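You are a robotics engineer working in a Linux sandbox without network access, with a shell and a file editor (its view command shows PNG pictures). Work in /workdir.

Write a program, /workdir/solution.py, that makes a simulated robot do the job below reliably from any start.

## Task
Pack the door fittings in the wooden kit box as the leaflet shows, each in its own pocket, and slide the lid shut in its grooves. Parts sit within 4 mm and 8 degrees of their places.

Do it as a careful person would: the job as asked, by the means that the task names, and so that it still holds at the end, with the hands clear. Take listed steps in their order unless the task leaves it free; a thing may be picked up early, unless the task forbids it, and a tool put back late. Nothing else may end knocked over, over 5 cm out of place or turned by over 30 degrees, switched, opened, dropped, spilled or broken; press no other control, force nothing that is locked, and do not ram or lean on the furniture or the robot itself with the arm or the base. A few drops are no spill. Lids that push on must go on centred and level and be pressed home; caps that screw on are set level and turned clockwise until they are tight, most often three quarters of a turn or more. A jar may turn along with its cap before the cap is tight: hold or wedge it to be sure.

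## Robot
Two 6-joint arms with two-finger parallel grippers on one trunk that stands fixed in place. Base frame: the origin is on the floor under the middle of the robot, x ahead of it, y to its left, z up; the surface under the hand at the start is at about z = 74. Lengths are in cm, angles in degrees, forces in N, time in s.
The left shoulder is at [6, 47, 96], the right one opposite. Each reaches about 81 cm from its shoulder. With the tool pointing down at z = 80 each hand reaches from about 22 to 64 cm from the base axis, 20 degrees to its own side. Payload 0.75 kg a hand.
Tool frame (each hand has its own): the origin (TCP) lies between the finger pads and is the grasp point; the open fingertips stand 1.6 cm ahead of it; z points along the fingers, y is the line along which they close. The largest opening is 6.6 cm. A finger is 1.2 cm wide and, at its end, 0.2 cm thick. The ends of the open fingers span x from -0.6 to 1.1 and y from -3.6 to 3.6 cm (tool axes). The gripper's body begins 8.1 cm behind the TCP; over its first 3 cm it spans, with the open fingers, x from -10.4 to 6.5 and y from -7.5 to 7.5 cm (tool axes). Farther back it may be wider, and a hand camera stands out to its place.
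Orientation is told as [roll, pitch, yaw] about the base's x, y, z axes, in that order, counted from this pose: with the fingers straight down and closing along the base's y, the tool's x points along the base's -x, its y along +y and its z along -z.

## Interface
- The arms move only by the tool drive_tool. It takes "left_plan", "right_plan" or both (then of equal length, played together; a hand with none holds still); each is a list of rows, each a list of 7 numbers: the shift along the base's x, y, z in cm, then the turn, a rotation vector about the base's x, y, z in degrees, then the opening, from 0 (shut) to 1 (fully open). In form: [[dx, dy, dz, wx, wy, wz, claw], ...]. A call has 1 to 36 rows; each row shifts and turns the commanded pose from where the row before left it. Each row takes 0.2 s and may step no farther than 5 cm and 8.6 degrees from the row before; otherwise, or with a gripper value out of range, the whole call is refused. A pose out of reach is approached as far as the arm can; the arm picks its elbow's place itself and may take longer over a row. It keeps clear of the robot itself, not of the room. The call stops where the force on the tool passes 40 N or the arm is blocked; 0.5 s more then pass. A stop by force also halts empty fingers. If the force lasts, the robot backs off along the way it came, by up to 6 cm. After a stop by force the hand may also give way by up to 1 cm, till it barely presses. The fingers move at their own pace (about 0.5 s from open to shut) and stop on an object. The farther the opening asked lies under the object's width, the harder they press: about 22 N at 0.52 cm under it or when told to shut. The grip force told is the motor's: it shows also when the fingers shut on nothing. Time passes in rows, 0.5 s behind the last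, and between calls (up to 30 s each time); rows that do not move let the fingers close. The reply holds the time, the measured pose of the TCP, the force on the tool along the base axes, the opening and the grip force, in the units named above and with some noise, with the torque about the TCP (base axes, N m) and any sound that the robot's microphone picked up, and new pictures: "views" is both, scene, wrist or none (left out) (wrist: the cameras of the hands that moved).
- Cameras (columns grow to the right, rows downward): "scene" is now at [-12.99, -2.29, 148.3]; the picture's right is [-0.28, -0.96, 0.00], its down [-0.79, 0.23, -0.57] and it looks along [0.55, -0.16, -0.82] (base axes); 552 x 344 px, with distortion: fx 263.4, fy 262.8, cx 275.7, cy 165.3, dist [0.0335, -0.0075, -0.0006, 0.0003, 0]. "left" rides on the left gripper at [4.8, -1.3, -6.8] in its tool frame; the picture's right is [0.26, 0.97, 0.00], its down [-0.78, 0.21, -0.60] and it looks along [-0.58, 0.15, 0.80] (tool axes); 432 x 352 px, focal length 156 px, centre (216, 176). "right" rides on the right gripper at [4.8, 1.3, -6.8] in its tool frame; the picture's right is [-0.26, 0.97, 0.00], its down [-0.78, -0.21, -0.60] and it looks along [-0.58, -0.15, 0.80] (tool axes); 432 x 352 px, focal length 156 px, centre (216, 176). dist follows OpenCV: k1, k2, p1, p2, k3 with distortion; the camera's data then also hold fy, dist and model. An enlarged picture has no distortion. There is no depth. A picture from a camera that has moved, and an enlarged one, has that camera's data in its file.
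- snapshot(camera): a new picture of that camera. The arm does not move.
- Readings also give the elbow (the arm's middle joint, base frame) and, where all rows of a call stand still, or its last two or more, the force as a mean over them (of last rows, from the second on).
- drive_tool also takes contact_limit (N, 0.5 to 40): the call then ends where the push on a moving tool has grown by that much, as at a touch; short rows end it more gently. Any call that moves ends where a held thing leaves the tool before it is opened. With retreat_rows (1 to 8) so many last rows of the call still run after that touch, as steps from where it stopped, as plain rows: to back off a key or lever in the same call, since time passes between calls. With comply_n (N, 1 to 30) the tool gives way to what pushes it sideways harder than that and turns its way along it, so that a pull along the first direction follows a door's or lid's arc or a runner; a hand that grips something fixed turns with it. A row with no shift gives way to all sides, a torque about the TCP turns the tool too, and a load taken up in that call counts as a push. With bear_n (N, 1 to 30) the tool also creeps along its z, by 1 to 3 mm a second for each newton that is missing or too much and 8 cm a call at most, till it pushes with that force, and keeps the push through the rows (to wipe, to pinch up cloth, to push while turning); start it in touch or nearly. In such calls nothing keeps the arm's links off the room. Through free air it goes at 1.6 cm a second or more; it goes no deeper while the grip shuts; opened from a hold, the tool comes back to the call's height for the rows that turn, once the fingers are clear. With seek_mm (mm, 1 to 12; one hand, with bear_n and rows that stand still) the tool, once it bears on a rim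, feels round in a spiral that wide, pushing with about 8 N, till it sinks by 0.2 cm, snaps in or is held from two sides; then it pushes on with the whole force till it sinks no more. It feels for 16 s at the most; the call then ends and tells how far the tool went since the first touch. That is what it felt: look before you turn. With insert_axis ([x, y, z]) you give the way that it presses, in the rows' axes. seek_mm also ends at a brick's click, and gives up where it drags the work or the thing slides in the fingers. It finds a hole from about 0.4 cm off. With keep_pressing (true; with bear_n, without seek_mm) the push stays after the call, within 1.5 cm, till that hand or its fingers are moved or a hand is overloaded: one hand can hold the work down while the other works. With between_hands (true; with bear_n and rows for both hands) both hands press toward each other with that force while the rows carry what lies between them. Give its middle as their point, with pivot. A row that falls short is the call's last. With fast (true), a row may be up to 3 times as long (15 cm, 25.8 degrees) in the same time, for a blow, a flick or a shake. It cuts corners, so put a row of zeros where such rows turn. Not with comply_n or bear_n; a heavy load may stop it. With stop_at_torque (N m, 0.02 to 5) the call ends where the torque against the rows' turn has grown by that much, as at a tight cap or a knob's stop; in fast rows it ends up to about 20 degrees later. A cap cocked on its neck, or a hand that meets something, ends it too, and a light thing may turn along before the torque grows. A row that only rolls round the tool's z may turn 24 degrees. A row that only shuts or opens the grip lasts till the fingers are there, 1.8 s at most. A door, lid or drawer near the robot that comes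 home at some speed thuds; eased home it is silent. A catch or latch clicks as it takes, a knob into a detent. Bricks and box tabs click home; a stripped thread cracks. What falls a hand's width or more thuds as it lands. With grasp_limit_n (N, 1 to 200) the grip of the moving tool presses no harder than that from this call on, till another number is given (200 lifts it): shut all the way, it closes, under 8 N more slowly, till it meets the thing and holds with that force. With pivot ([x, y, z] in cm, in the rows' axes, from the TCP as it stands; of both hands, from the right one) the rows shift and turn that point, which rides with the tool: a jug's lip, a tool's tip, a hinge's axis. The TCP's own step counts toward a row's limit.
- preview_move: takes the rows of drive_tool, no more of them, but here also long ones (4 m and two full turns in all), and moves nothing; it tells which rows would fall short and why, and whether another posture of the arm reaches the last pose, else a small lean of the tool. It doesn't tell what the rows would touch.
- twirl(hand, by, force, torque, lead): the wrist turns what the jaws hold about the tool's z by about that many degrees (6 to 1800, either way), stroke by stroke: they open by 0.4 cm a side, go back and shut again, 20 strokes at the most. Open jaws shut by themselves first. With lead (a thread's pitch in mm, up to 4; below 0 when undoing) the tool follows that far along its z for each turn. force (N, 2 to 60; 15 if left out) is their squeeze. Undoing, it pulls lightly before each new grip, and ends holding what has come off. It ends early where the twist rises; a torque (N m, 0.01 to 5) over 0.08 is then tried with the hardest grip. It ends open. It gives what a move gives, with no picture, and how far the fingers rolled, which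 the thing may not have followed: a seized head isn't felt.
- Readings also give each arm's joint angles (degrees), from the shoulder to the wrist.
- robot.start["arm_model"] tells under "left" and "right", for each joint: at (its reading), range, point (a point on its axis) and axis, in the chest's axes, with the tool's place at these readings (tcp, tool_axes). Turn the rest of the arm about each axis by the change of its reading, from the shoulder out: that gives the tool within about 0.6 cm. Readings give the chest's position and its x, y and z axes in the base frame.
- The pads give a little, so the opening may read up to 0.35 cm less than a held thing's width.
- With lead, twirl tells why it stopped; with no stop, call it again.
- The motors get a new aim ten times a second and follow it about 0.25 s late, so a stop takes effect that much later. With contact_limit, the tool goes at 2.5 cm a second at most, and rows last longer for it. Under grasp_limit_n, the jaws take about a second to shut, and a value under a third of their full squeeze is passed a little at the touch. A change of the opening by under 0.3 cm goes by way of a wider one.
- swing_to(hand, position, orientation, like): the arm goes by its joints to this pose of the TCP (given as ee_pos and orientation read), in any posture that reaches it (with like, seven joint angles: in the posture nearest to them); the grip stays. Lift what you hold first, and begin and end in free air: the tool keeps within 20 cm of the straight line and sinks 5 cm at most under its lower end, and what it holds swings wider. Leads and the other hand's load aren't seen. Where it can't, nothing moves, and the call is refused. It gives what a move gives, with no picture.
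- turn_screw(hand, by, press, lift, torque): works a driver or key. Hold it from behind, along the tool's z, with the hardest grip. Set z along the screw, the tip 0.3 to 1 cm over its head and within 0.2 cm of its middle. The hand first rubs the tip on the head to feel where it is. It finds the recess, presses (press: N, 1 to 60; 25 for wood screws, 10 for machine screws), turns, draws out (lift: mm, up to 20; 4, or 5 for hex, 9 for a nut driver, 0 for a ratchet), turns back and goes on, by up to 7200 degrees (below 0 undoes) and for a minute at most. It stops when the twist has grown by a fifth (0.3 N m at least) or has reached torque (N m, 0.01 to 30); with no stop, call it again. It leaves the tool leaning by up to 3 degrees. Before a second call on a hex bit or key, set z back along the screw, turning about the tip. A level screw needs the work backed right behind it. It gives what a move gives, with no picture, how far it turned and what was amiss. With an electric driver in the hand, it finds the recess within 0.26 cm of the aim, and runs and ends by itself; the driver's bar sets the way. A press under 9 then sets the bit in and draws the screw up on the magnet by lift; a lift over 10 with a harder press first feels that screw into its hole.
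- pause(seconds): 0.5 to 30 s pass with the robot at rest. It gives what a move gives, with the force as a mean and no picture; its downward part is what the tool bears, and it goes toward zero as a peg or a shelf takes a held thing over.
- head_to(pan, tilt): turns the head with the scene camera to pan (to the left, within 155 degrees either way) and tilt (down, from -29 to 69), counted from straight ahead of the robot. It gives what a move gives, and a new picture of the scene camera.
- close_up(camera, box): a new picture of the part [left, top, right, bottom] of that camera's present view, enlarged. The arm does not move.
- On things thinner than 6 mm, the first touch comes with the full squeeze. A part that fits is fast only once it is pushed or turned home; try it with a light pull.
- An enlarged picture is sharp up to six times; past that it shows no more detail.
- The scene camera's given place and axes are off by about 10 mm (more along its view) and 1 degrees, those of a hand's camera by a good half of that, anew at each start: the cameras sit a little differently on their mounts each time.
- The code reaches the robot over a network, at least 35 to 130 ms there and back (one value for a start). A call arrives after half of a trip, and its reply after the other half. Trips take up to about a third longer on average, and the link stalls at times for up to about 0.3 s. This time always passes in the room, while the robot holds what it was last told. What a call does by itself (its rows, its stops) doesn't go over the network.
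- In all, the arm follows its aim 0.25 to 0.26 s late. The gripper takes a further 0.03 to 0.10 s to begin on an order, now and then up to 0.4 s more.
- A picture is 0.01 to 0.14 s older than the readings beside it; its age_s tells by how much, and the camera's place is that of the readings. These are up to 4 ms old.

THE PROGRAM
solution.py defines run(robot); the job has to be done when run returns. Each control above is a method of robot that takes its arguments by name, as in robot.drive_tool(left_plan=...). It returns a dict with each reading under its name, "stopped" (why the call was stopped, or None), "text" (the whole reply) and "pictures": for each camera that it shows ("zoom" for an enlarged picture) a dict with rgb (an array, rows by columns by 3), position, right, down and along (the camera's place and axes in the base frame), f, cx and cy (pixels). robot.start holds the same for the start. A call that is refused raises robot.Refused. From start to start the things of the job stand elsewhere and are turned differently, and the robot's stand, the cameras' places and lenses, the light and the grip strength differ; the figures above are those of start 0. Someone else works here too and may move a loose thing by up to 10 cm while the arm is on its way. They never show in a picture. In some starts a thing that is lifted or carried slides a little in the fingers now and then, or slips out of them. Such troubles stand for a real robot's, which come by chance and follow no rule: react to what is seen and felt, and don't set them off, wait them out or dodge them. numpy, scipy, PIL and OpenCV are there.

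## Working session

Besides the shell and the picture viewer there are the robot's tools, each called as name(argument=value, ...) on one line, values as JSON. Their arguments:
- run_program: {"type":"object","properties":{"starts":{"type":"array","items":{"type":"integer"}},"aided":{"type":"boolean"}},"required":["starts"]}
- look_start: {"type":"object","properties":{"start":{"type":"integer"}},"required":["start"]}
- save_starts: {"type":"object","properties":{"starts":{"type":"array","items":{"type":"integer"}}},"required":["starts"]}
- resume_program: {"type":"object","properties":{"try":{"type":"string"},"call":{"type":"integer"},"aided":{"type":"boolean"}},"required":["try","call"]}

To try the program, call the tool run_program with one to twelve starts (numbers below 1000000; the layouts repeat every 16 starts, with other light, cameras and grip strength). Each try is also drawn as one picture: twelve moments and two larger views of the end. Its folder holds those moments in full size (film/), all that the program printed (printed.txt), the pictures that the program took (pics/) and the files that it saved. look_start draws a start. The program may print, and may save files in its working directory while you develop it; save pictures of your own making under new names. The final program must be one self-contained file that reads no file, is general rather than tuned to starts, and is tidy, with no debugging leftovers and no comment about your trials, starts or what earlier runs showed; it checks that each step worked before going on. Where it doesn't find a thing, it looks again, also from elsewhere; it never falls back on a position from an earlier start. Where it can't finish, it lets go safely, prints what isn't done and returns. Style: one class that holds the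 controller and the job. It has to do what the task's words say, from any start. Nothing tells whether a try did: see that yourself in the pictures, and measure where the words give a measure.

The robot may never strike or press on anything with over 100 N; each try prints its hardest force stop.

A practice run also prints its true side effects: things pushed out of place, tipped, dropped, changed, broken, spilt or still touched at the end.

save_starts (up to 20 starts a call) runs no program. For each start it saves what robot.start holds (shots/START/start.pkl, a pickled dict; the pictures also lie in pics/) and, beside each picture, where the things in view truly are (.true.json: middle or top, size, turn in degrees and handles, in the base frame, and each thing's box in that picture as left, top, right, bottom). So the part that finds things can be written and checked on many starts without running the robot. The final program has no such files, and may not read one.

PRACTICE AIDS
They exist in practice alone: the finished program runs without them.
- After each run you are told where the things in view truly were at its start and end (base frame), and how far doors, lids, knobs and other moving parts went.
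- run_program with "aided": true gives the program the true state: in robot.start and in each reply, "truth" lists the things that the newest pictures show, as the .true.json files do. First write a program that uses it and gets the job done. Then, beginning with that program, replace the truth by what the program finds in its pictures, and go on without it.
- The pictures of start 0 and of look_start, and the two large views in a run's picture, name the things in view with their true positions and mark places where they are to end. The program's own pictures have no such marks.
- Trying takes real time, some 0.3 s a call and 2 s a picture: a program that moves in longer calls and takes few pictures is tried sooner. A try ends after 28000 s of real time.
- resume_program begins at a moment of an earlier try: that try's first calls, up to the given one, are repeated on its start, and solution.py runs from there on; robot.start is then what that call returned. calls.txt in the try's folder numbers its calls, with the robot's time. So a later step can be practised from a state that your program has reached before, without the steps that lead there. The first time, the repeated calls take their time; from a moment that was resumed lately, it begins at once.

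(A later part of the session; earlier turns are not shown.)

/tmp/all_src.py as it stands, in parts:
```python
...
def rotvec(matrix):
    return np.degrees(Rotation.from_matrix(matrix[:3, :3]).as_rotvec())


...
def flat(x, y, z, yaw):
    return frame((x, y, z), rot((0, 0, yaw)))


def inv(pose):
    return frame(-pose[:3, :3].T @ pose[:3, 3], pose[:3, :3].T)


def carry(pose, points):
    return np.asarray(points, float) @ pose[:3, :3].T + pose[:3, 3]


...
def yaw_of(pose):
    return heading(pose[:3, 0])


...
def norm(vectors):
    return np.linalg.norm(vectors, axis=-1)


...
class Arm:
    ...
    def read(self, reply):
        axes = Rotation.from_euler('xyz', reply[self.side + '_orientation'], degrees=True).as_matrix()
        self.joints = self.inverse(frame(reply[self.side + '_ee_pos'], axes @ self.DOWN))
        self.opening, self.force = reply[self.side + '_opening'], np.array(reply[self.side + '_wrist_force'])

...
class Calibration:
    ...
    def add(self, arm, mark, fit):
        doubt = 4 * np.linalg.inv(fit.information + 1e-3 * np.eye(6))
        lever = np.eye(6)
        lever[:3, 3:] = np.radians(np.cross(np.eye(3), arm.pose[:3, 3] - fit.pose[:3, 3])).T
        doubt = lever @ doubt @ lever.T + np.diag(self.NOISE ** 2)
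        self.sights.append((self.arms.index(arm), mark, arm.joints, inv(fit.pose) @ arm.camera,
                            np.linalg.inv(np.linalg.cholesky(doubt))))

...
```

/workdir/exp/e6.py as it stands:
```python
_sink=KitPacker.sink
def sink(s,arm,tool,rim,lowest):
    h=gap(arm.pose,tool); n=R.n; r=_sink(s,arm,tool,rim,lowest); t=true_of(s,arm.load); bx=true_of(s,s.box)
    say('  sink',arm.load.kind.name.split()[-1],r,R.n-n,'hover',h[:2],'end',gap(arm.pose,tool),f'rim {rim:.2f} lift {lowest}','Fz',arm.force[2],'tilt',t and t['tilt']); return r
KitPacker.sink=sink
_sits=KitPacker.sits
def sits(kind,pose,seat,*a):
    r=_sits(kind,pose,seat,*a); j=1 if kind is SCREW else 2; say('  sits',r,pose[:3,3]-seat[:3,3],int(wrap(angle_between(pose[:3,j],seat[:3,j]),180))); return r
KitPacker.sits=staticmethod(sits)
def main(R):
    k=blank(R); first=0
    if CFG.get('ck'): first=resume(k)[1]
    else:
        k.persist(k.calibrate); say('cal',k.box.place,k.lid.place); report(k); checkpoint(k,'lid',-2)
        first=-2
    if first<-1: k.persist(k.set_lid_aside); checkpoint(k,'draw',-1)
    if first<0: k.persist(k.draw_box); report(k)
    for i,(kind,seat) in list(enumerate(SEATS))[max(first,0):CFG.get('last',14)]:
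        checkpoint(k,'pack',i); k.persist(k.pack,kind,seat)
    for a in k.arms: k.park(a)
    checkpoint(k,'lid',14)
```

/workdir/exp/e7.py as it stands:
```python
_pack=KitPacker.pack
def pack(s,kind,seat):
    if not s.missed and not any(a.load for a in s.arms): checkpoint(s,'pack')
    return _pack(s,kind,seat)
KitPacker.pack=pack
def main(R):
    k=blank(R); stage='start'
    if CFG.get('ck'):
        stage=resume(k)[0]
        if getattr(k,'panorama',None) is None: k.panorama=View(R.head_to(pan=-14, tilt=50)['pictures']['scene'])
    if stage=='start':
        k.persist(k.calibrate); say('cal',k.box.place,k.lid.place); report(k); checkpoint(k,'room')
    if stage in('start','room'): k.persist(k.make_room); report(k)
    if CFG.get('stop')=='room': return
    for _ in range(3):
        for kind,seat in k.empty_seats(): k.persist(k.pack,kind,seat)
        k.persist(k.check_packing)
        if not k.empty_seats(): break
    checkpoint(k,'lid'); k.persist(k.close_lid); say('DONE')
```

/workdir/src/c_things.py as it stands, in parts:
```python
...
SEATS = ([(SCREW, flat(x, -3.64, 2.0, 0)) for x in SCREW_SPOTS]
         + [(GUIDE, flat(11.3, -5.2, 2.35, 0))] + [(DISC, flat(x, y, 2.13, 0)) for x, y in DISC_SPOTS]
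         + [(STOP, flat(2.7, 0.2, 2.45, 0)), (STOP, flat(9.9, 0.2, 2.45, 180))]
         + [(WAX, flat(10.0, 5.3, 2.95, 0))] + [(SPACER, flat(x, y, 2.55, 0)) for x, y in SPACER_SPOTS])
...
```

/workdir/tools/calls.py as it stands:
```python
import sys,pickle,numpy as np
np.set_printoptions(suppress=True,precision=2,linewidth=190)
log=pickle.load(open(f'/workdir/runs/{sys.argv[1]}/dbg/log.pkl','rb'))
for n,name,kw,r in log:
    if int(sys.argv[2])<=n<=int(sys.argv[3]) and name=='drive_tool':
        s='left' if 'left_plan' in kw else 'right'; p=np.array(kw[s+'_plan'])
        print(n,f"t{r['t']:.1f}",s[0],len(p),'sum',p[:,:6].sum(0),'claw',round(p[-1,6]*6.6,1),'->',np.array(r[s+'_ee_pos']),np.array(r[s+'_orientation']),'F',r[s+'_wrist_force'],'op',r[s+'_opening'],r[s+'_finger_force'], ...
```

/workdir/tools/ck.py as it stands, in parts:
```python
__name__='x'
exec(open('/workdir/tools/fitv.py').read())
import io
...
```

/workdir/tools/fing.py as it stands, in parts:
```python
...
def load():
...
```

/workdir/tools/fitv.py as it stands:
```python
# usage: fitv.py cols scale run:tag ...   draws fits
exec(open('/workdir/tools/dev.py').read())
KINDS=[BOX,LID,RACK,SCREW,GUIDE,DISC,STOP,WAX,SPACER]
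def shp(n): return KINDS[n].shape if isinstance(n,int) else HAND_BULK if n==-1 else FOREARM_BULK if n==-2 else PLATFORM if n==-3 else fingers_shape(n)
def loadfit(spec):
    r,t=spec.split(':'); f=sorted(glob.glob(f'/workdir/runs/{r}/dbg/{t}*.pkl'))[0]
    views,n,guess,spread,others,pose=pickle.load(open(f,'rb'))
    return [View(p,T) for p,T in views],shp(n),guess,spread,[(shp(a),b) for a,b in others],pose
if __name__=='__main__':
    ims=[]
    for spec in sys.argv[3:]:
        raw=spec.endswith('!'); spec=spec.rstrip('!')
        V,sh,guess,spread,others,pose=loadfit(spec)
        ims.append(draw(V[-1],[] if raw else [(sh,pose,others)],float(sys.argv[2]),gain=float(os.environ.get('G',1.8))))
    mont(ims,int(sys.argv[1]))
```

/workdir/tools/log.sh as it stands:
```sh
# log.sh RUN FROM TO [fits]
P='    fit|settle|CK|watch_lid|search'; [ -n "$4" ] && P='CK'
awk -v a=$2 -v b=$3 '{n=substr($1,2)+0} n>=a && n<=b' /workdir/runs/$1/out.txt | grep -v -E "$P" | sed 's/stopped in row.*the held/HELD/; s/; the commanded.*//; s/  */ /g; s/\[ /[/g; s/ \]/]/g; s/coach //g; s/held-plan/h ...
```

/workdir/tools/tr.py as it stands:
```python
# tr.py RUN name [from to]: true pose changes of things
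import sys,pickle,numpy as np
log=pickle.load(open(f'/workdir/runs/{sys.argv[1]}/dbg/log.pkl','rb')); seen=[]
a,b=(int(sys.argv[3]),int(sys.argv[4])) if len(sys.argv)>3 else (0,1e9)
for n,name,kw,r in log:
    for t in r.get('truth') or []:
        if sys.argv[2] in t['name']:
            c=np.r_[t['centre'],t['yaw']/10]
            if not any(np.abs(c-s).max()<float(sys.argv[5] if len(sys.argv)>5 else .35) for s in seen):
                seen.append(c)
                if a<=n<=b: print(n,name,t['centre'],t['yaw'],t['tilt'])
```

```bash
cd /workdir && cat > tools/hov.py <<'E'
# hov.py RUN from to : estimated vs true pose of the held part in the box
import sys; A=sys.argv[1:]; sys.argv=sys.argv[:1]; __name__='x'
exec(open('/workdir/tools/fitv.py').read())
log={l[0]:l for l in pickle.load(open(f'runs/{A[0]}/dbg/log.pkl','rb'))}
fs=sorted(glob.glob(f'runs/{A[0]}/dbg/[0-9]*_*.pkl'),key=lambda f:int(os.path.basename(f).split('_')[1])); box=None; done=set()
share={l.split()[3]:l.split()[4:6] for l in open(f'runs/{A[0]}/out.txt') if '    fit' in l}
for f in fs:
    tag=os.path.basename(f)[:-4]; n=int(tag.split('_')[0])
    if not int(A[1])<=n<=int(A[2]): continue
    views,k,guess,spread,others,pose=pickle.load(open(f,'rb'))
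    if k==0: box,bn,bt=pose,n,tag; continue
    if box is None or n!=bn+1 or n in done: continue
    done.add(n); T=log[bn][3].get('truth') or []; tb=[t for t in T if 'box' in t['name']]; tp=[t for t in T if KINDS[k].name in t['name']]
    L=inv(box)@pose; o=f'{tag} {share[bt]} {share[tag]} est {L[:3,3]} rot {rotvec(L)}'
    if tb and tp:
        t=min(tp,key=lambda t:norm(np.array(t['centre'])-pose[:3,3])); B=flat(*tb[0]['centre'][:2],74,yaw_of(box)); e=carry(inv(B),t['centre'])
        o+=f" est-true {L[:3,3]-e} yaw {t['yaw']-tb[0]['yaw']:.0f} t{t['tilt']} by {yaw_of(box)-tb[0]['yaw']:.1f}"
    print(' '.join(o.replace("'",'').split()))
E
python3 tools/hov.py 024_start4 76 127; python3 tools/calls.py 024_start4 79 92 | cut -c1-170
```

```text
078_184_screw [0.88, 435] [0.52, 43] est [-11.78 -3.36 9.34] rot [-0.66 -0.16 0.5 ] est-true [0.06 0.13 0.04] yaw 183 t12 by 0.1
080_187_screw [0.96, 216] [0.55, 30] est [-11.84 -3.86 3.21] rot [ 0.16 -0.24 -0.36] est-true [-0. 0.04 0.11] yaw 182 t14 by 0.0
083_190_screw [0.94, 189] [0.38, 20] est [-11.95 -3.87 3.06] rot [ 1.17 -0.03 -0.44] est-true [0.07 0.09 0.16] yaw 180 t12 by -0.2
086_193_screw [0.94, 195] [0.38, 21] est [-11.82 -3.67 2.98] rot [ 1.13 -0.43 0.06] est-true [-0.01 -0.26 -0.12] yaw 184 t15 by 0.5
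089_196_screw [0.94, 187] [0.40, 21] est [-11.85 -3.69 3. ] rot [ 0.86 0.17 -0.42] est-true [-0.03 -0.27 -0.1 ] yaw 183 t13 by 0.4
092_199_screw [0.94, 172] [0.45, 26] est [-11.79 -3.67 3.1 ] rot [ 1.39 -0.13 -0.08] est-true [ 0.02 -0.24 0.1 ] yaw 180 t10 by 0.4
095_202_screw [0.95, 178] [0.44, 24] est [-11.68 -3.67 3.17] rot [ 1.17 -0.34 -0.44] est-true [ 0.03 -0.33 0.17] yaw 180 t11 by 0.3
098_205_screw [0.92, 163] [0.13, 7] est [-11.97 -3.81 3.04] rot [ 0.26 0.29 -0.33] est-true [ 0.03 -0.16 0.14] yaw 178 t12 by 0.3
101_208_screw [0.95, 166] [0.08, 5] est [-11.68 -3.58 2.93] rot [ 0.42 -0.21 0.06] est-true [ 0.02 -0.23 0.13] yaw 176 t16 by 0.3
105_211_screw [0.92, 169] [0.00, 0] est [-11.88 -3.65 3.17] rot [-0.11 0.29 -0.04] est-true [ 0.02 -0.18 0.17] yaw 176 t15 by 0.2
108_214_screw [0.87, 156] [0.07, 4] est [-11.94 -3.65 2.97] rot [-0.02 0.16 0.15] est-true [ 0.06 -0.16 0.17] yaw 176 t15 by 0.2
111_217_screw [0.95, 155] [0.15, 9] est [-11.79 -3.68 2.81] rot [ 0.16 -0.22 0.22] est-true [ 0. -0.21 0.11] yaw 175 t16 by 0.2
114_220_screw [0.93, 199] [0.03, 2] est [-11.76 -3.57 3.49] rot [-0.13 0.17 -0.34] est-true [ 0.04 -0.2 0.19] yaw 174 t15 by 0.2
117_223_screw [0.91, 161] [0.11, 6] est [-11.89 -3.71 2.99] rot [-0.04 -0.12 0.06] est-true [ 0. -0.23 0.19] yaw 175 t15 by 0.2
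120_226_screw [0.92, 162] [0.17, 10] est [-11.82 -3.57 2.96] rot [-0.2 -0.09 0.17] est-true [-0.02 -0.2 0.16] yaw 175 t15 by 0.2
123_229_screw [0.92, 165] [0.05, 3] est [-11.94 -3.76 3.09] rot [-0.18 0.19 0.05] est-true [-0.04 -0.18 0.09] yaw 176 t14 by 0.2
126_232_screw [0.92, 166] [0.09, 5] est [-11.86 -3.64 3.03] rot [ 0.25 -0.06 0.18] est-true [-0.06 -0.18 0.13] yaw 176 t14 by 0.2
79 t243.3 l 13 sum [-0.26  0.37 -6.73  0.32  6.24 -0.91] claw 0.0 -> [32.19  8.94 77.79] [ -19.9  -22.9 -175. ] F [-2.2, 1.9, 5.1] op 0.79 29.3  
81 t245.7 l 6 sum [ 0.43 -0.43 -0.53 -0.41 -0.33  0.69] claw 0.0 -> [32.55  8.69 77.42] [ -20.   -22.5 -174.2] F [-5.6, 7.3, 8.6] op 0.79 28.4  
82 t247.6 l 6 sum [-0.31  0.32  0.39  0.46  0.71 -0.2 ] claw 0.0 -> [32.39  8.89 77.58] [ -20.1  -22.9 -174.6] F [-5.2, 6.6, 5.3] op 0.79 28.8  
84 t251.3 l 12 sum [ 0.94 -0.59 -0.28 -0.06  7.15  3.43] claw 0.0 -> [33.21  8.43 77.52] [ -21.8  -30.1 -169.9] F [-9.4, 10.9, 10.5] op 0.79 29.2  
85 t253.3 l 6 sum [-0.04 -0.01  0.64 -0.05 -0.04 -0.4 ] claw 0.0 -> [33.15  8.52 77.61] [ -21.4  -30.2 -170.7] F [-1.8, 2.0, 2.8] op 0.79 28.9  
87 t255.8 l 6 sum [-0.03 -0.07 -0.59  0.56  0.33 -0.41] claw 0.0 -> [33.2   8.46 77.47] [ -22.6  -30.5 -170.1] F [-16.9, 20.8, 9.9] op 0.79 29.0  
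88 t257.6 l 6 sum [ 0.07  0.06  0.65 -0.08  0.04 -0.01] claw 0.0 -> [33.19  8.53 77.59] [ -22.4  -30.8 -170.5] F [-16.9, 19.7, 3.2] op 0.79 28.4  
90 t260.3 l 7 sum [-0.03  0.03 -0.81 -0.15 -2.04 -0.61] claw 0.0 -> [33.19  8.63 77.18] [ -22.   -28.9 -171.1] F [-10.6, 12.6, 8.7] op 0.79 29.0  
91 t262.1 l 6 sum [-0.07 -0.05  0.66 -0.03  0.08  0.18] claw 0.0 -> [33.17  8.55 77.45] [ -21.6  -28.7 -171.2] F [-14.7, 18.4, 2.8] op 0.79 29.4  
```

```bash
cd /workdir && python3 tools/fitv.py 3 1.1 024_start4:078_184 024_start4:080_187 024_start4:083_190 024_start4:086_193 024_start4:098_205 024_start4:111_217
```

```text
(no output)
```

View /tmp/a.png

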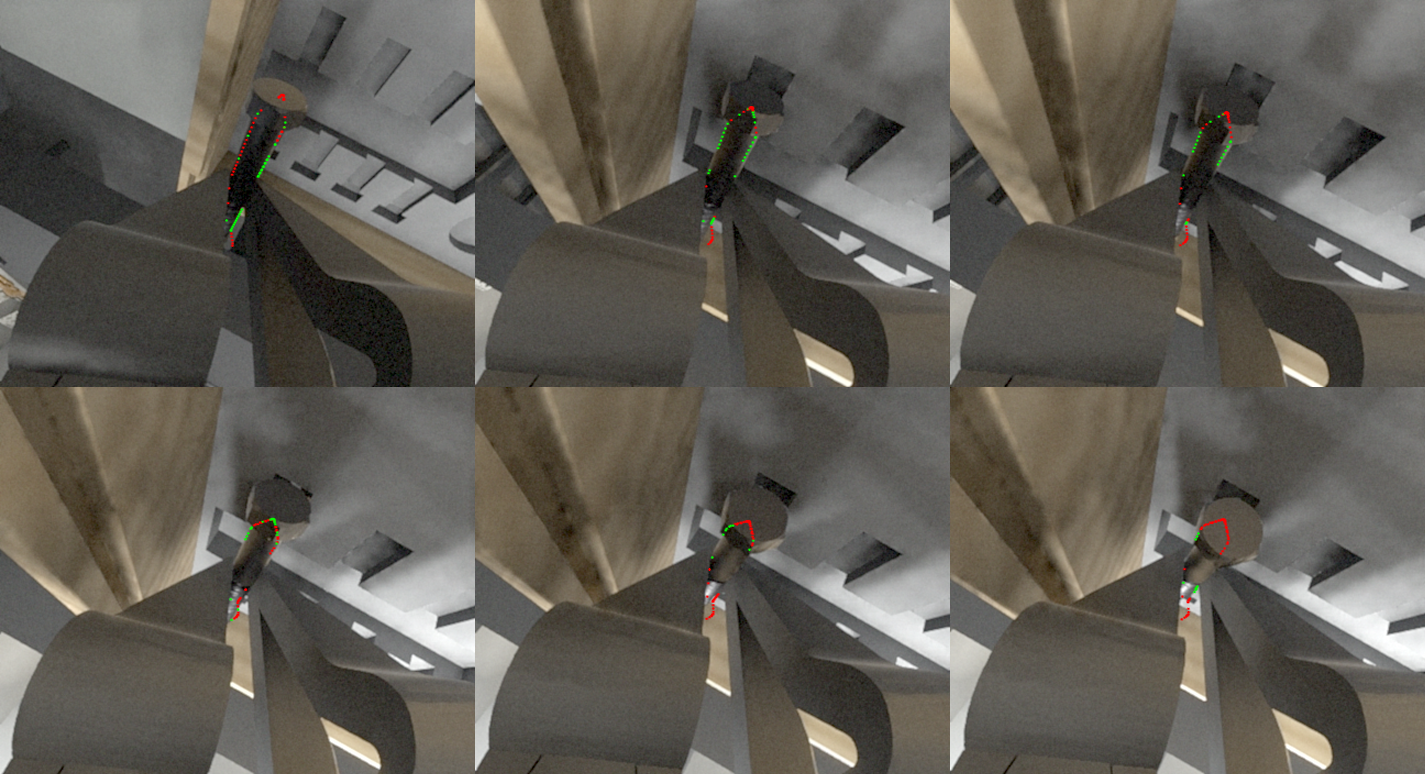

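```bash
cd /workdir && tools/log.sh 024_start4 70 76 1 | grep screw; python3 tools/tr.py 024_start4 "coach" 0 76
```

```text
[70 211] stock lid:0.4 box:0.6 pot:0.5 disc:0.5 disc:0.5 stop:0.5 stop:0.4 spacer:0.7 spacer:0.6 spacer:0.6 spacer:0.7 screw:0.6 screw:0.6 screw:0.7 screw:0.5 guide:
[72 221] fit 072_170_screw 0.56 98 [-0.08 -0.03 0.11 -0.97 0.49 0.88]
[72 221] fit 072_171_screw 0.59 91 [-0.32 -0.02 0.08 -4.28 -3.96 -1.68]
[72 221] fit 072_172_screw 0.47 75 [-0.7 0.08 -0.13 -0.91 1.17 -4.98]
[72 221] fit 072_173_screw 0.59 72 [0.35 0.09 -0.22 -2.57 6.85 -2.16]
[72 221] fit 072_175_screw 1.00 56 [-0.16 0.09 -0.04 -0.02 0.04 1.5]
[72 221] fit 072_176_screw 0.99 188 [0.04 0.04 -0.05 -0.05 -0.03 0.8]
[74 226] fit 074_177_screw 0.66 111 [-0.9 -0.16 0.34 -0.18 0.47 -1.6]
[74 226] fit 074_178_screw 0.58 83 [-0.68 -0.15 0.45 -1.29 8.13 -2.21]
[74 226] fit 074_179_screw 0.52 68 [-0.85 -0.15 0.03 -0.16 0.31 0.6]
[74 226] fit 074_180_screw 0.62 119 [-0.84 -0.12 1. -0.01 9.31 -1.15]
[74 226] fit 074_182_screw 0.92 144 [-0.04 -0.12 -0.05 -0. 0. -0.46]
[76 232] grip screw at [52.24 24.35 76.21] left cost 10.3 tilt 24 final True op 1.7->0.79 hp [-0.26 0. -0.13 0. -0.05 -0.]
1 drive_tool [46.4, 24.8, 74.6] -177.0 2
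1 drive_tool [53.2, 24.2, 76.0] -90.0 0
1 drive_tool [63.0, 25.5, 74.6] 41.0 2
1 drive_tool [61.4, 14.7, 74.6] -72.0 2
```

```bash
cd /workdir && python3 tools/fitv.py 3 1.1 024_start4:072_170 024_start4:072_173 024_start4:074_177 024_start2:098_163 024_start2:098_164 024_start2:100_166
```

```text
(no output)
```

View /tmp/a.png

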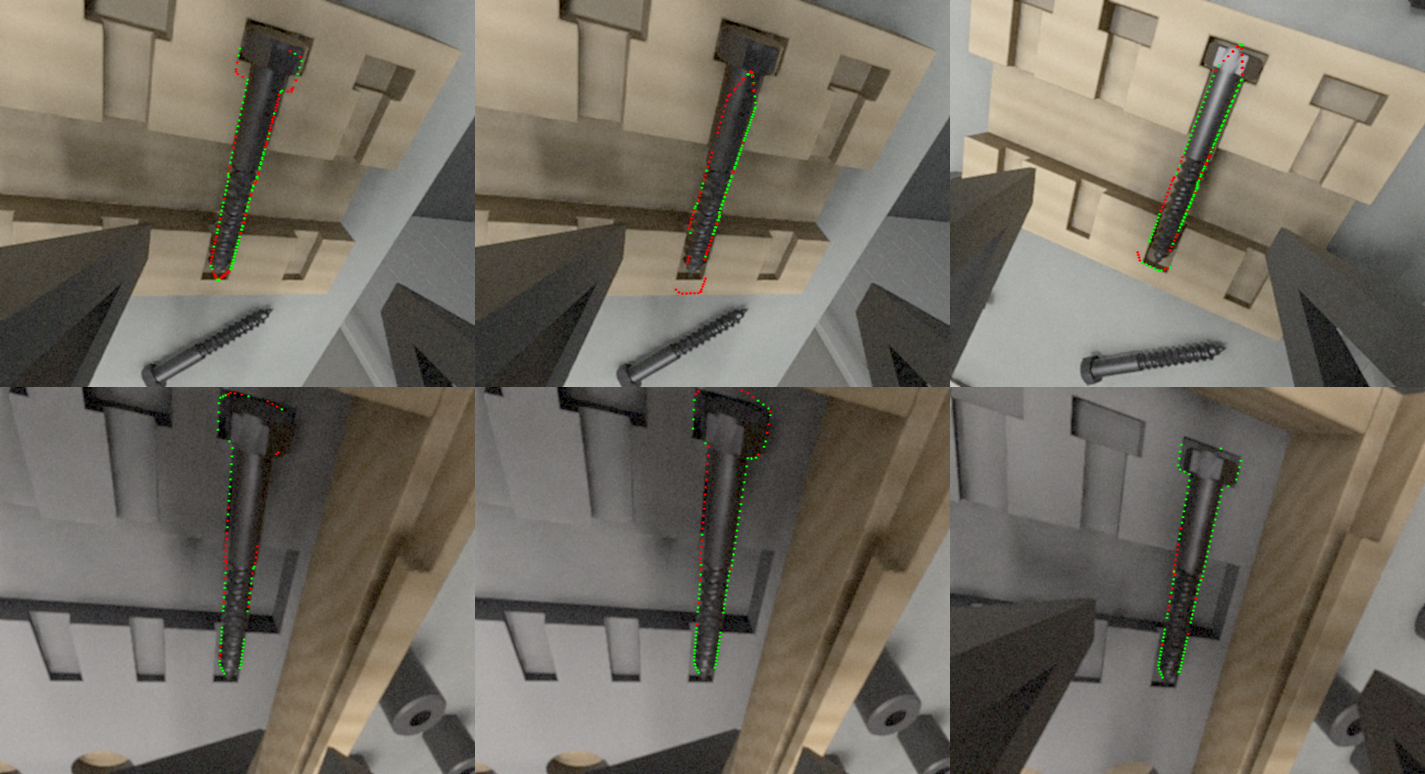

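```bash
cd /workdir && cat > tools/ins.py <<'E'
# ins.py RUN... : per insertion: number of looks, mean est-true of the held part in the box, final est - seat
import sys; A=sys.argv[1:]; sys.argv=sys.argv[:1]; __name__='x'
exec(open('/workdir/tools/fitv.py').read())
for run in A:
    print(run); log={l[0]:l for l in pickle.load(open(f'runs/{run}/dbg/log.pkl','rb'))}; L=open(f'runs/{run}/out.txt').read().splitlines()
    box=None; rows=[]; done=set()
    for l in L:
        w=l.split(); n=int(w[0][1:]) if w and w[0][0]=='[' and w[0][1:].isdigit() else 0
        if '  grip' in l: rows=[]; side='left' if ' left ' in l else 'right'; n0=n; tilt=l.split('tilt')[1].split()[0]
        if '    fit' in l:
            views,k,guess,spread,others,pose=pickle.load(open(f'runs/{run}/dbg/{w[3]}.pkl','rb'))
            if k==0: box,bn=pose,n; continue
            if box is None or n!=bn+1 or n in done or not isinstance(k,int) or k<3: continue
            done.add(n); T=log[bn][3].get('truth') or []; tb=[t for t in T if 'box' in t['name']]; tp=[t for t in T if KINDS[k].name in t['name']]
            if tb and tp:
                t=min(tp,key=lambda t:norm(np.array(t['centre'])-pose[:3,3])); B=flat(*tb[0]['centre'][:2],74,yaw_of(box)); e=carry(inv(B),t['centre']); E=(inv(box)@pose)[:3,3]
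                seat=min((s for kk,s in SEATS if kk is KINDS[k]),key=lambda s:norm(s[:2,3]-E[:2])); rows.append(np.r_[E-e,E-seat[:3,3],float(w[4])]); kind=KINDS[k].name.split()[-1]
        if ('  inspect' in l or 'does not find' in l) and len(rows)>2:
            r=np.array(rows); f=lambda v:' '.join(f'{x:5.2f}' for x in v)
            print(f' {n0:3d} {kind:6s} {side[0]} t{tilt:2s} looks {len(r)-3:2d} share {r[1:-1,6].mean():.2f} est-true {f(r[1:-1,:3].mean(0))} | in {f(r[-2,3:6])} | free {f(r[-1,3:6])} {r[-1,6]}'); rows=[]
E
python3 tools/ins.py 024_start1 024_start4 024_start6
```

```text
024_start1
  78 screw  r t23 looks  4 share 0.67 est-true -0.06  0.21  0.05 | in  0.07 -0.03  0.06 | free -0.07 -0.06 -0.04 0.84
 118 screw  r t24 looks  3 share 0.49 est-true -0.00  0.23  0.20 | in  0.14  0.01  0.17 | free  0.04 -0.06  0.01 0.73
 169 screw  r t23 looks  7 share 0.62 est-true -0.03  0.12  0.12 | in -0.08 -0.06  0.00 | free  0.05 -0.05 -0.01 0.72
 215 screw  l t24 looks  7 share 0.52 est-true -0.01 -0.07 -0.05 | in -0.01 -0.12  0.15 | free -0.05  0.00 -0.05 0.81
 267 guide  r t20 looks  6 share 0.65 est-true -0.08 -0.18  0.08 | in -0.00 -0.02  0.07 | free -0.07  0.00  0.02 0.75
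 298 disc   r t0  looks  1 share 0.83 est-true -0.04  0.02  0.01 | in -0.02 -0.04 -0.00 | free -0.03 -0.06 -0.04 1.0
 315 disc   r t10 looks  5 share 0.97 est-true -0.05 -0.07  0.02 | in  0.06 -0.06  0.16 | free  0.03 -0.04 -0.04 1.0
 359 stop   r t0  looks  5 share 0.80 est-true -0.04  0.01 -0.06 | in -0.12  0.08  0.06 | free -0.08  0.07 -0.12 0.81
 398 stop   r t9  looks 10 share 0.81 est-true  0.03 -0.13 -0.09 | in -0.00  0.07  0.12 | free -0.11  0.10 -0.27 0.77
 448 pot    r t0  looks  1 share 0.77 est-true  0.08 -0.14 -0.09 | in -0.02  0.03 -0.16 | free -0.01  0.01 -0.08 0.9
 480 spacer l t30 looks  1 share 0.98 est-true  0.05  0.18 -0.01 | in -0.04  0.03 -0.08 | free -0.05 -0.03 -0.12 1.0
 497 spacer l t30 looks  1 share 0.99 est-true  0.13  0.11 -0.01 | in -0.00  0.05 -0.08 | free -0.01  0.02 -0.07 0.96
 513 spacer l t10 looks 14 share 0.89 est-true  0.15  0.02 -0.02 | in -0.49 -0.19  2.26 | free  0.30  0.19  1.34 0.93
 592 spacer l t9  looks  1 share 0.95 est-true  0.17  0.04  0.00 | in -0.03 -0.03  0.10 | free -0.05 -0.02 -0.11 0.89
 609 spacer l t0  looks  1 share 0.70 est-true  0.09 -0.07 -0.08 | in -0.03  0.03  0.01 | free  0.00  0.09 -0.11 0.77
024_start4
  76 screw  l t24 looks 14 share 0.23 est-true  0.01 -0.18  0.11 | in -0.14 -0.12  1.09 | free -0.06 -0.00  1.03 0.09
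 149 screw  l t20 looks 10 share 0.71 est-true  0.05  0.03  0.10 | in  0.11 -0.02  0.15 | free  0.03 -0.05 -0.07 0.8
 206 screw  l t12 looks  9 share 0.72 est-true -0.03 -0.02 -0.13 | in  0.03 -0.07 -0.05 | free  0.01 -0.16  0.03 0.66
 246 screw  l t20 looks  1 share 0.69 est-true  0.02 -0.03  0.04 | in  0.00 -0.03  0.07 | free  0.02 -0.08 -0.07 0.55
024_start6
  73 screw  l t20 looks  7 share 0.69 est-true  0.11 -0.10  0.19 | in  0.11 -0.10  0.21 | free  0.05 -0.06 -0.04 0.78
 107 screw  l t2  looks  1 share 0.78 est-true  0.03 -0.04  0.01 | in  0.08  0.09  0.10 | free  0.09  0.10  0.01 0.82
 123 screw  l t7  looks  1 share 0.65 est-true  0.03 -0.01  0.01 | in -0.07  0.02  0.01 | free -0.09 -0.02 -0.06 0.81
 150 screw  l t10 looks  1 share 0.60 est-true  0.08 -0.03 -0.03 | in  0.03  0.23  0.15 | free  0.03  0.20  0.00 0.75
 167 guide  r t0  looks  7 share 0.65 est-true  0.03  0.04  0.07 | in  0.06 -0.07  0.21 | free  0.06 -0.11  0.04 0.66
 204 disc   r t0  looks  1 share 0.65 est-true -0.03 -0.01  0.05 | in  0.05 -0.04  0.03 | free  0.05 -0.05 -0.03 0.97
 219 disc   r t0  looks  1 share 0.64 est-true  0.03 -0.03  0.02 | in  0.04 -0.02  0.16 | free  0.06 -0.05 -0.01 0.99
 234 stop   r t0  looks  7 share 0.80 est-true -0.03 -0.02 -0.08 | in  0.05 -0.00 -0.07 | free  0.08 -0.03 -0.13 0.86
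 277 stop   r t0  looks  2 share 0.74 est-true -0.05  0.02 -0.10 | in  0.01 -0.03  0.06 | free  0.13 -0.13 -0.25 0.74
 296 pot    r t0  looks  1 share 0.72 est-true  0.01 -0.02 -0.04 | in  0.03  0.03  0.02 | free  0.07 -0.01 -0.11 0.81
 313 spacer l t19 looks  3 share 0.88 est-true  0.05 -0.08  0.00 | in  0.04  0.01  0.06 | free -0.08  0.01 -0.07 0.92
 336 spacer l t0  looks  1 share 0.61 est-true  0.03 -0.01 -0.03 | in  0.03  0.05  0.14 | free  0.01  0.04 -0.11 0.99
 352 spacer l t0  looks  1 share 0.60 est-true  0.02 -0.03 -0.05 | in -0.08 -0.06  0.13 | free -0.06 -0.04 -0.09 0.99
 368 spacer l t10 looks  2 share 0.86 est-true -0.00 -0.02 -0.01 | in  0.02  0.06  0.13 | free  0.02  0.06 -0.09 1.0
```

```bash
cd /workdir && python3 tools/hov.py 024_start1 514 545 | cut -c1-150; python3 tools/calls.py 024_start1 516 526 | cut -c1-150; python3 tools/hov.py 024_start4 150 188| cut -c1-150; python3 tools/calls.py 024_start4 152 170 | cut -c1-150
```

```text
515_608_spacer [0.98, 798] [0.95, 73] est [-1.96 5.45 10.18] rot [-179.78 0.05 0.32] est-true [ 0.17 0. -0.02] yaw 90 t0 by -0.4
517_610_spacer [0.89, 328] [0.87, 41] est [-1.84 5.55 4.27] rot [-179.95 -0.01 0.19] est-true [ 0.09 -0.01 -0.03] yaw 90 t0 by -0.4
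521_612_spacer [0.89, 304] [0.91, 42] est [-1.88 5.51 3.65] rot [-179.89 0.06 -0.93] est-true [ 0.14 0.06 -0.05] yaw 90 t1 by -0.3
524_614_spacer [0.90, 351] [0.86, 43] est [-1.99 5.54 4.45] rot [-179.87 0.42 -0.12] est-true [ 0.15 -0. -0.05] yaw 90 t0 by -0.4
527_616_spacer [0.92, 321] [0.93, 38] est [-2. 5.5 3.9] rot [-179.9 0.11 -0.21] est-true [0.13 0.05 0. ] yaw 90 t0 by -0.4
531_618_spacer [0.90, 326] [0.85, 41] est [-1.94 5.7 3.99] rot [-179.6 -0.05 -0.43] est-true [ 0.1 0.05 -0.01] yaw 90 t0 by -0.4
535_620_spacer [0.90, 304] [0.89, 41] est [-1.74 5.43 3.87] rot [179.78 0.08 0.29] est-true [ 0.19 -0.02 -0.03] yaw 90 t1 by -0.3
538_622_spacer [0.91, 347] [0.89, 42] est [-1.91 5.58 4.3 ] rot [-179.89 0.28 -0.17] est-true [0.13 0.03 0. ] yaw 90 t0 by -0.3
541_624_spacer [0.91, 301] [0.91, 42] est [-1.72 5.47 3.88] rot [179.94 0.2 0.18] est-true [ 0.21 0.01 -0.02] yaw 90 t0 by -0.4
544_626_spacer [0.95, 408] [0.91, 53] est [-2.26 5.4 4.92] rot [-179.99 -0.08 0.41] est-true [0.16 0.05 0.02] yaw 90 t0 by -0.3
516 t1025.6 l 9 sum [ 0.01  0.2  -6.34  0.72 -0.36  0.18] claw 0.0 -> [30.06 -6.08 79.43] [ 2.8 -9.7 -7. ] F [-0.2, 2.2, 2.9] op 2.54 30.2  
518 t1027.8 l 5 sum [-0.   -0.19 -0.67  0.09  0.09 -0.11] claw 0.0 -> [30.14 -6.33 78.82] [ 3.2 -9.6 -7.1] F [0.6, -1.1, 3.3] op 2.54 30.4  
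519 t1029.0 l 3 sum [ 0.34 -0.57  2.12 -2.23 -0.84  0.26] claw 0.0 -> [30.15 -6.36 78.76] [ 3.2 -9.6 -7. ] F [2.5, -4.3, -3.8] op 2.54 29.6  
520 t1030.7 l 6 sum [-0.24  0.64 -1.47  2.2   0.84  0.01] claw 0.0 -> [30.11 -6.21 78.83] [ 3.6 -9.5 -7.1] F [-2.3, 4.4, 1.0] op 2.54 30.1  
522 t1033.1 l 6 sum [ 0.   -0.09 -0.05 -0.57 -0.17 -0.01] claw 0.0 -> [30.04 -6.26 79.09] [ 2.9 -9.6 -6.9] F [-4.4, 11.8, 2.0] op 2.54 29.6  
523 t1034.8 l 6 sum [ 0.12  0.05  0.65  0.05  0.   -0.18] claw 0.0 -> [30.05 -6.26 79.63] [ 3.  -9.6 -7.3] F [-7.0, 15.5, 2.4] op 2.54 29.7  
525 t1037.4 l 6 sum [-0.02 -0.04 -0.84 -0.1  -0.22  0.43] claw 0.0 -> [30.13 -6.38 79.03] [ 2.7 -9.8 -6.7] F [-1.6, 5.9, 3.4] op 2.54 30.3  
526 t1039.2 l 6 sum [-0.05 -0.01  0.64  0.    0.14 -0.25] claw 0.0 -> [30.1  -6.28 79.07] [ 3.1 -9.6 -7.1] F [-1.5, 4.4, -0.3] op 2.54 29.9  
151_262_screw [0.91, 526] [0.65, 55] est [-11.45 -3.48 8.61] rot [ 0.67 -0.12 -0.53] est-true [-0.04 -0.17 0.01] yaw 0 t5 by 0.5
153_265_screw [0.93, 330] [0.81, 59] est [-11.98 -3.81 3.04] rot [-0.42 0.02 0.04] est-true [0.03 0.01 0.04] yaw 3 t7 by 0.5
157_268_screw [0.90, 315] [0.78, 64] est [-11.82 -3.62 2.96] rot [ 0.09 0.17 -0.07] est-true [-0.01 0.09 0.06] yaw 3 t6 by 0.5
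162_271_screw [0.92, 331] [0.77, 53] est [-11.82 -3.63 3.13] rot [-0.36 0.26 -0.3 ] est-true [-0.01 0.07 0.03] yaw 3 t7 by 0.5
166_274_screw [0.90, 326] [0.78, 62] est [-11.79 -3.62 3.17] rot [ 0.27 -0.1 -0.02] est-true [0.02 0.09 0.07] yaw 3 t7 by 0.5
170_277_screw [0.86, 289] [0.73, 63] est [-11.7 -3.59 2.21] rot [ 0.48 -0.37 0.11] est-true [0.01 0.01 0.11] yaw 3 t7 by 0.5
172_280_screw [0.91, 343] [0.66, 42] est [-11.54 -3.53 3.86] rot [-4.6 -0.58 3.74] est-true [ 0.07 -0.02 0.16] yaw 3 t8 by 0.5
174_283_screw [0.91, 329] [0.82, 66] est [-11.8 -3.72 3.04] rot [-0.11 -0.04 0.01] est-true [0. 0.09 0.04] yaw 3 t7 by 0.5
178_286_screw [0.88, 288] [0.64, 50] est [-11.77 -3.63 2.19] rot [ 0.66 -0.12 -0.12] est-true [ 0.04 -0.01 0.09] yaw 2 t8 by 0.5
180_289_screw [0.92, 350] [0.56, 34] est [-11.55 -3.43 3.97] rot [-4.59 -0.41 3.65] est-true [ 0.16 -0.01 0.17] yaw 2 t8 by 0.5
182_292_screw [0.91, 302] [0.48, 39] est [-12.35 -3.81 2.91] rot [-1.59 1.06 0.19] est-true [0.15 0.04 0.21] yaw -1 t8 by 0.4
185_295_screw [0.88, 291] [0.77, 59] est [-11.69 -3.66 2.15] rot [ 0.24 -0.26 0.09] est-true [ 0.12 -0.03 0.15] yaw -1 t9 by 0.4
188_298_screw [0.89, 500] [0.80, 72] est [-11.77 -3.69 1.93] rot [-0.54 -0. -0.16] est-true [-0.07 -0.07 -0.07] yaw 0 t0 by 0.4
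152 t365.8 l 12 sum [-0.39  0.69 -6.04  0.64  4.39  2.29] claw 0.0 -> [33.16  8.53 78.1 ] [18.1  1.6  0. ] F [0.1, -0.1, 4.8] op 0.79 28.9  
154 t367.9 l 5 sum [ 0.34 -0.67 -0.29 -0.62 -1.09 -0.41] claw 0.0 -> [33.5   8.18 77.47] [18.2  1.1  0. ] F [-8.1, 12.5, 4.1] op 0.79 28.8  
155 t369.2 l 3 sum [ 0.02 -0.24  1.24 -1.4  -0.48 -0.  ] claw 0.0 -> [33.43  8.21 77.34] [18.1  1.  -0.1] F [9.3, -14.7, -3.8] op 0.79 28.9  
156 t371.0 l 6 sum [-0.22  0.74 -0.92  1.97  1.25  0.08] claw 0.0 -> [33.31  8.37 77.99] [18.2  1.1 -0.1] F [1.9, -3.8, 3.4] op 0.79 28.5  
158 t373.2 l 5 sum [-0.03 -0.   -0.55 -0.16  0.06  0.2 ] claw 0.0 -> [33.26  8.3  77.62] [17.8  1.2 -0.1] F [1.5, -3.1, 3.3] op 0.79 29.2  
159 t374.5 l 3 sum [ 0.15 -0.21 -0.01 -0.21 -0.46 -0.27] claw 0.0 -> [33.38  8.28 77.38] [17.9  1.1 -0.3] F [-4.9, 7.6, 3.3] op 0.79 28.5  
160 t375.7 l 3 sum [-0.18  0.18 -0.4   0.28  0.3   0.22] claw 0.0 -> [33.35  8.27 77.3 ] [18.   1.1 -0.4] F [0.0, -0.8, 5.3] op 0.79 29.3  
161 t377.5 l 6 sum [ 0.03  0.03  1.06 -0.08  0.12  0.19] claw 0.0 -> [33.32  8.39 78.17] [18.3  1.3 -0.1] F [-2.4, 5.9, 2.8] op 0.79 28.8  
163 t379.7 l 5 sum [-0.13 -0.09 -0.7  -0.22 -0.44 -0.  ] claw 0.0 -> [33.32  8.28 77.56] [17.6  0.7  0.3] F [1.9, -1.1, 4.4] op 0.79 29.8  
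164 t380.9 l 3 sum [ 0.35 -0.21  0.08 -0.4  -0.18 -0.02] claw 0.0 -> [33.43  8.23 77.43] [17.7  0.7  0.3] F [-8.1, 11.5, 2.6] op 0.79 29.2  
165 t382.7 l 6 sum [-0.35  0.21  0.57  0.41  0.25 -0.26] claw 0.0 -> [33.31  8.35 78.23] [17.9  0.9  0.2] F [1.5, -1.6, 3.2] op 0.79 29.5  
167 t384.9 l 5 sum [ 0.33 -0.32 -0.46 -0.67 -0.1   0.45] claw 0.0 -> [33.39  8.24 77.51] [17.8  0.9  0. ] F [-7.8, 12.9, 3.8] op 0.79 28.6  
168 t386.2 l 3 sum [-0.26  0.42 -0.62  0.71  0.45 -0.  ] claw 0.0 -> [33.34  8.29 77.28] [17.6  0.8  0.1] F [-4.6, 5.4, 4.8] op 0.79 28.7  
169 t387.0 l 1 sum [0. 0. 0. 0. 0. 0.] claw 0.0 -> [33.34  8.28 77.27] [17.6  0.8  0.1] F [-4.3, 5.4, 5.9] op 0.79 29.1  
```

```bash
cd /workdir; ls; wc -l src/*.py exp/dev.py exp/e7.py exp/e6.py
```

```text
__pycache__
dev.json
exp
lib0.py
pics
runs
shots
solution.py
src
start0
tools
   127 src/a_geometry.py
   122 src/b_shapes.py
   220 src/c_things.py
   223 src/d_vision.py
   179 src/e_arm.py
   108 src/f_planning.py
   241 src/g_finding.py
   162 src/h_control.py
   123 src/i_survey.py
   296 src/j_handling.py
   222 src/k_job.py
    92 src/l_closing.py
   102 exp/dev.py
    19 exp/e7.py
    21 exp/e6.py
  2257 total
```

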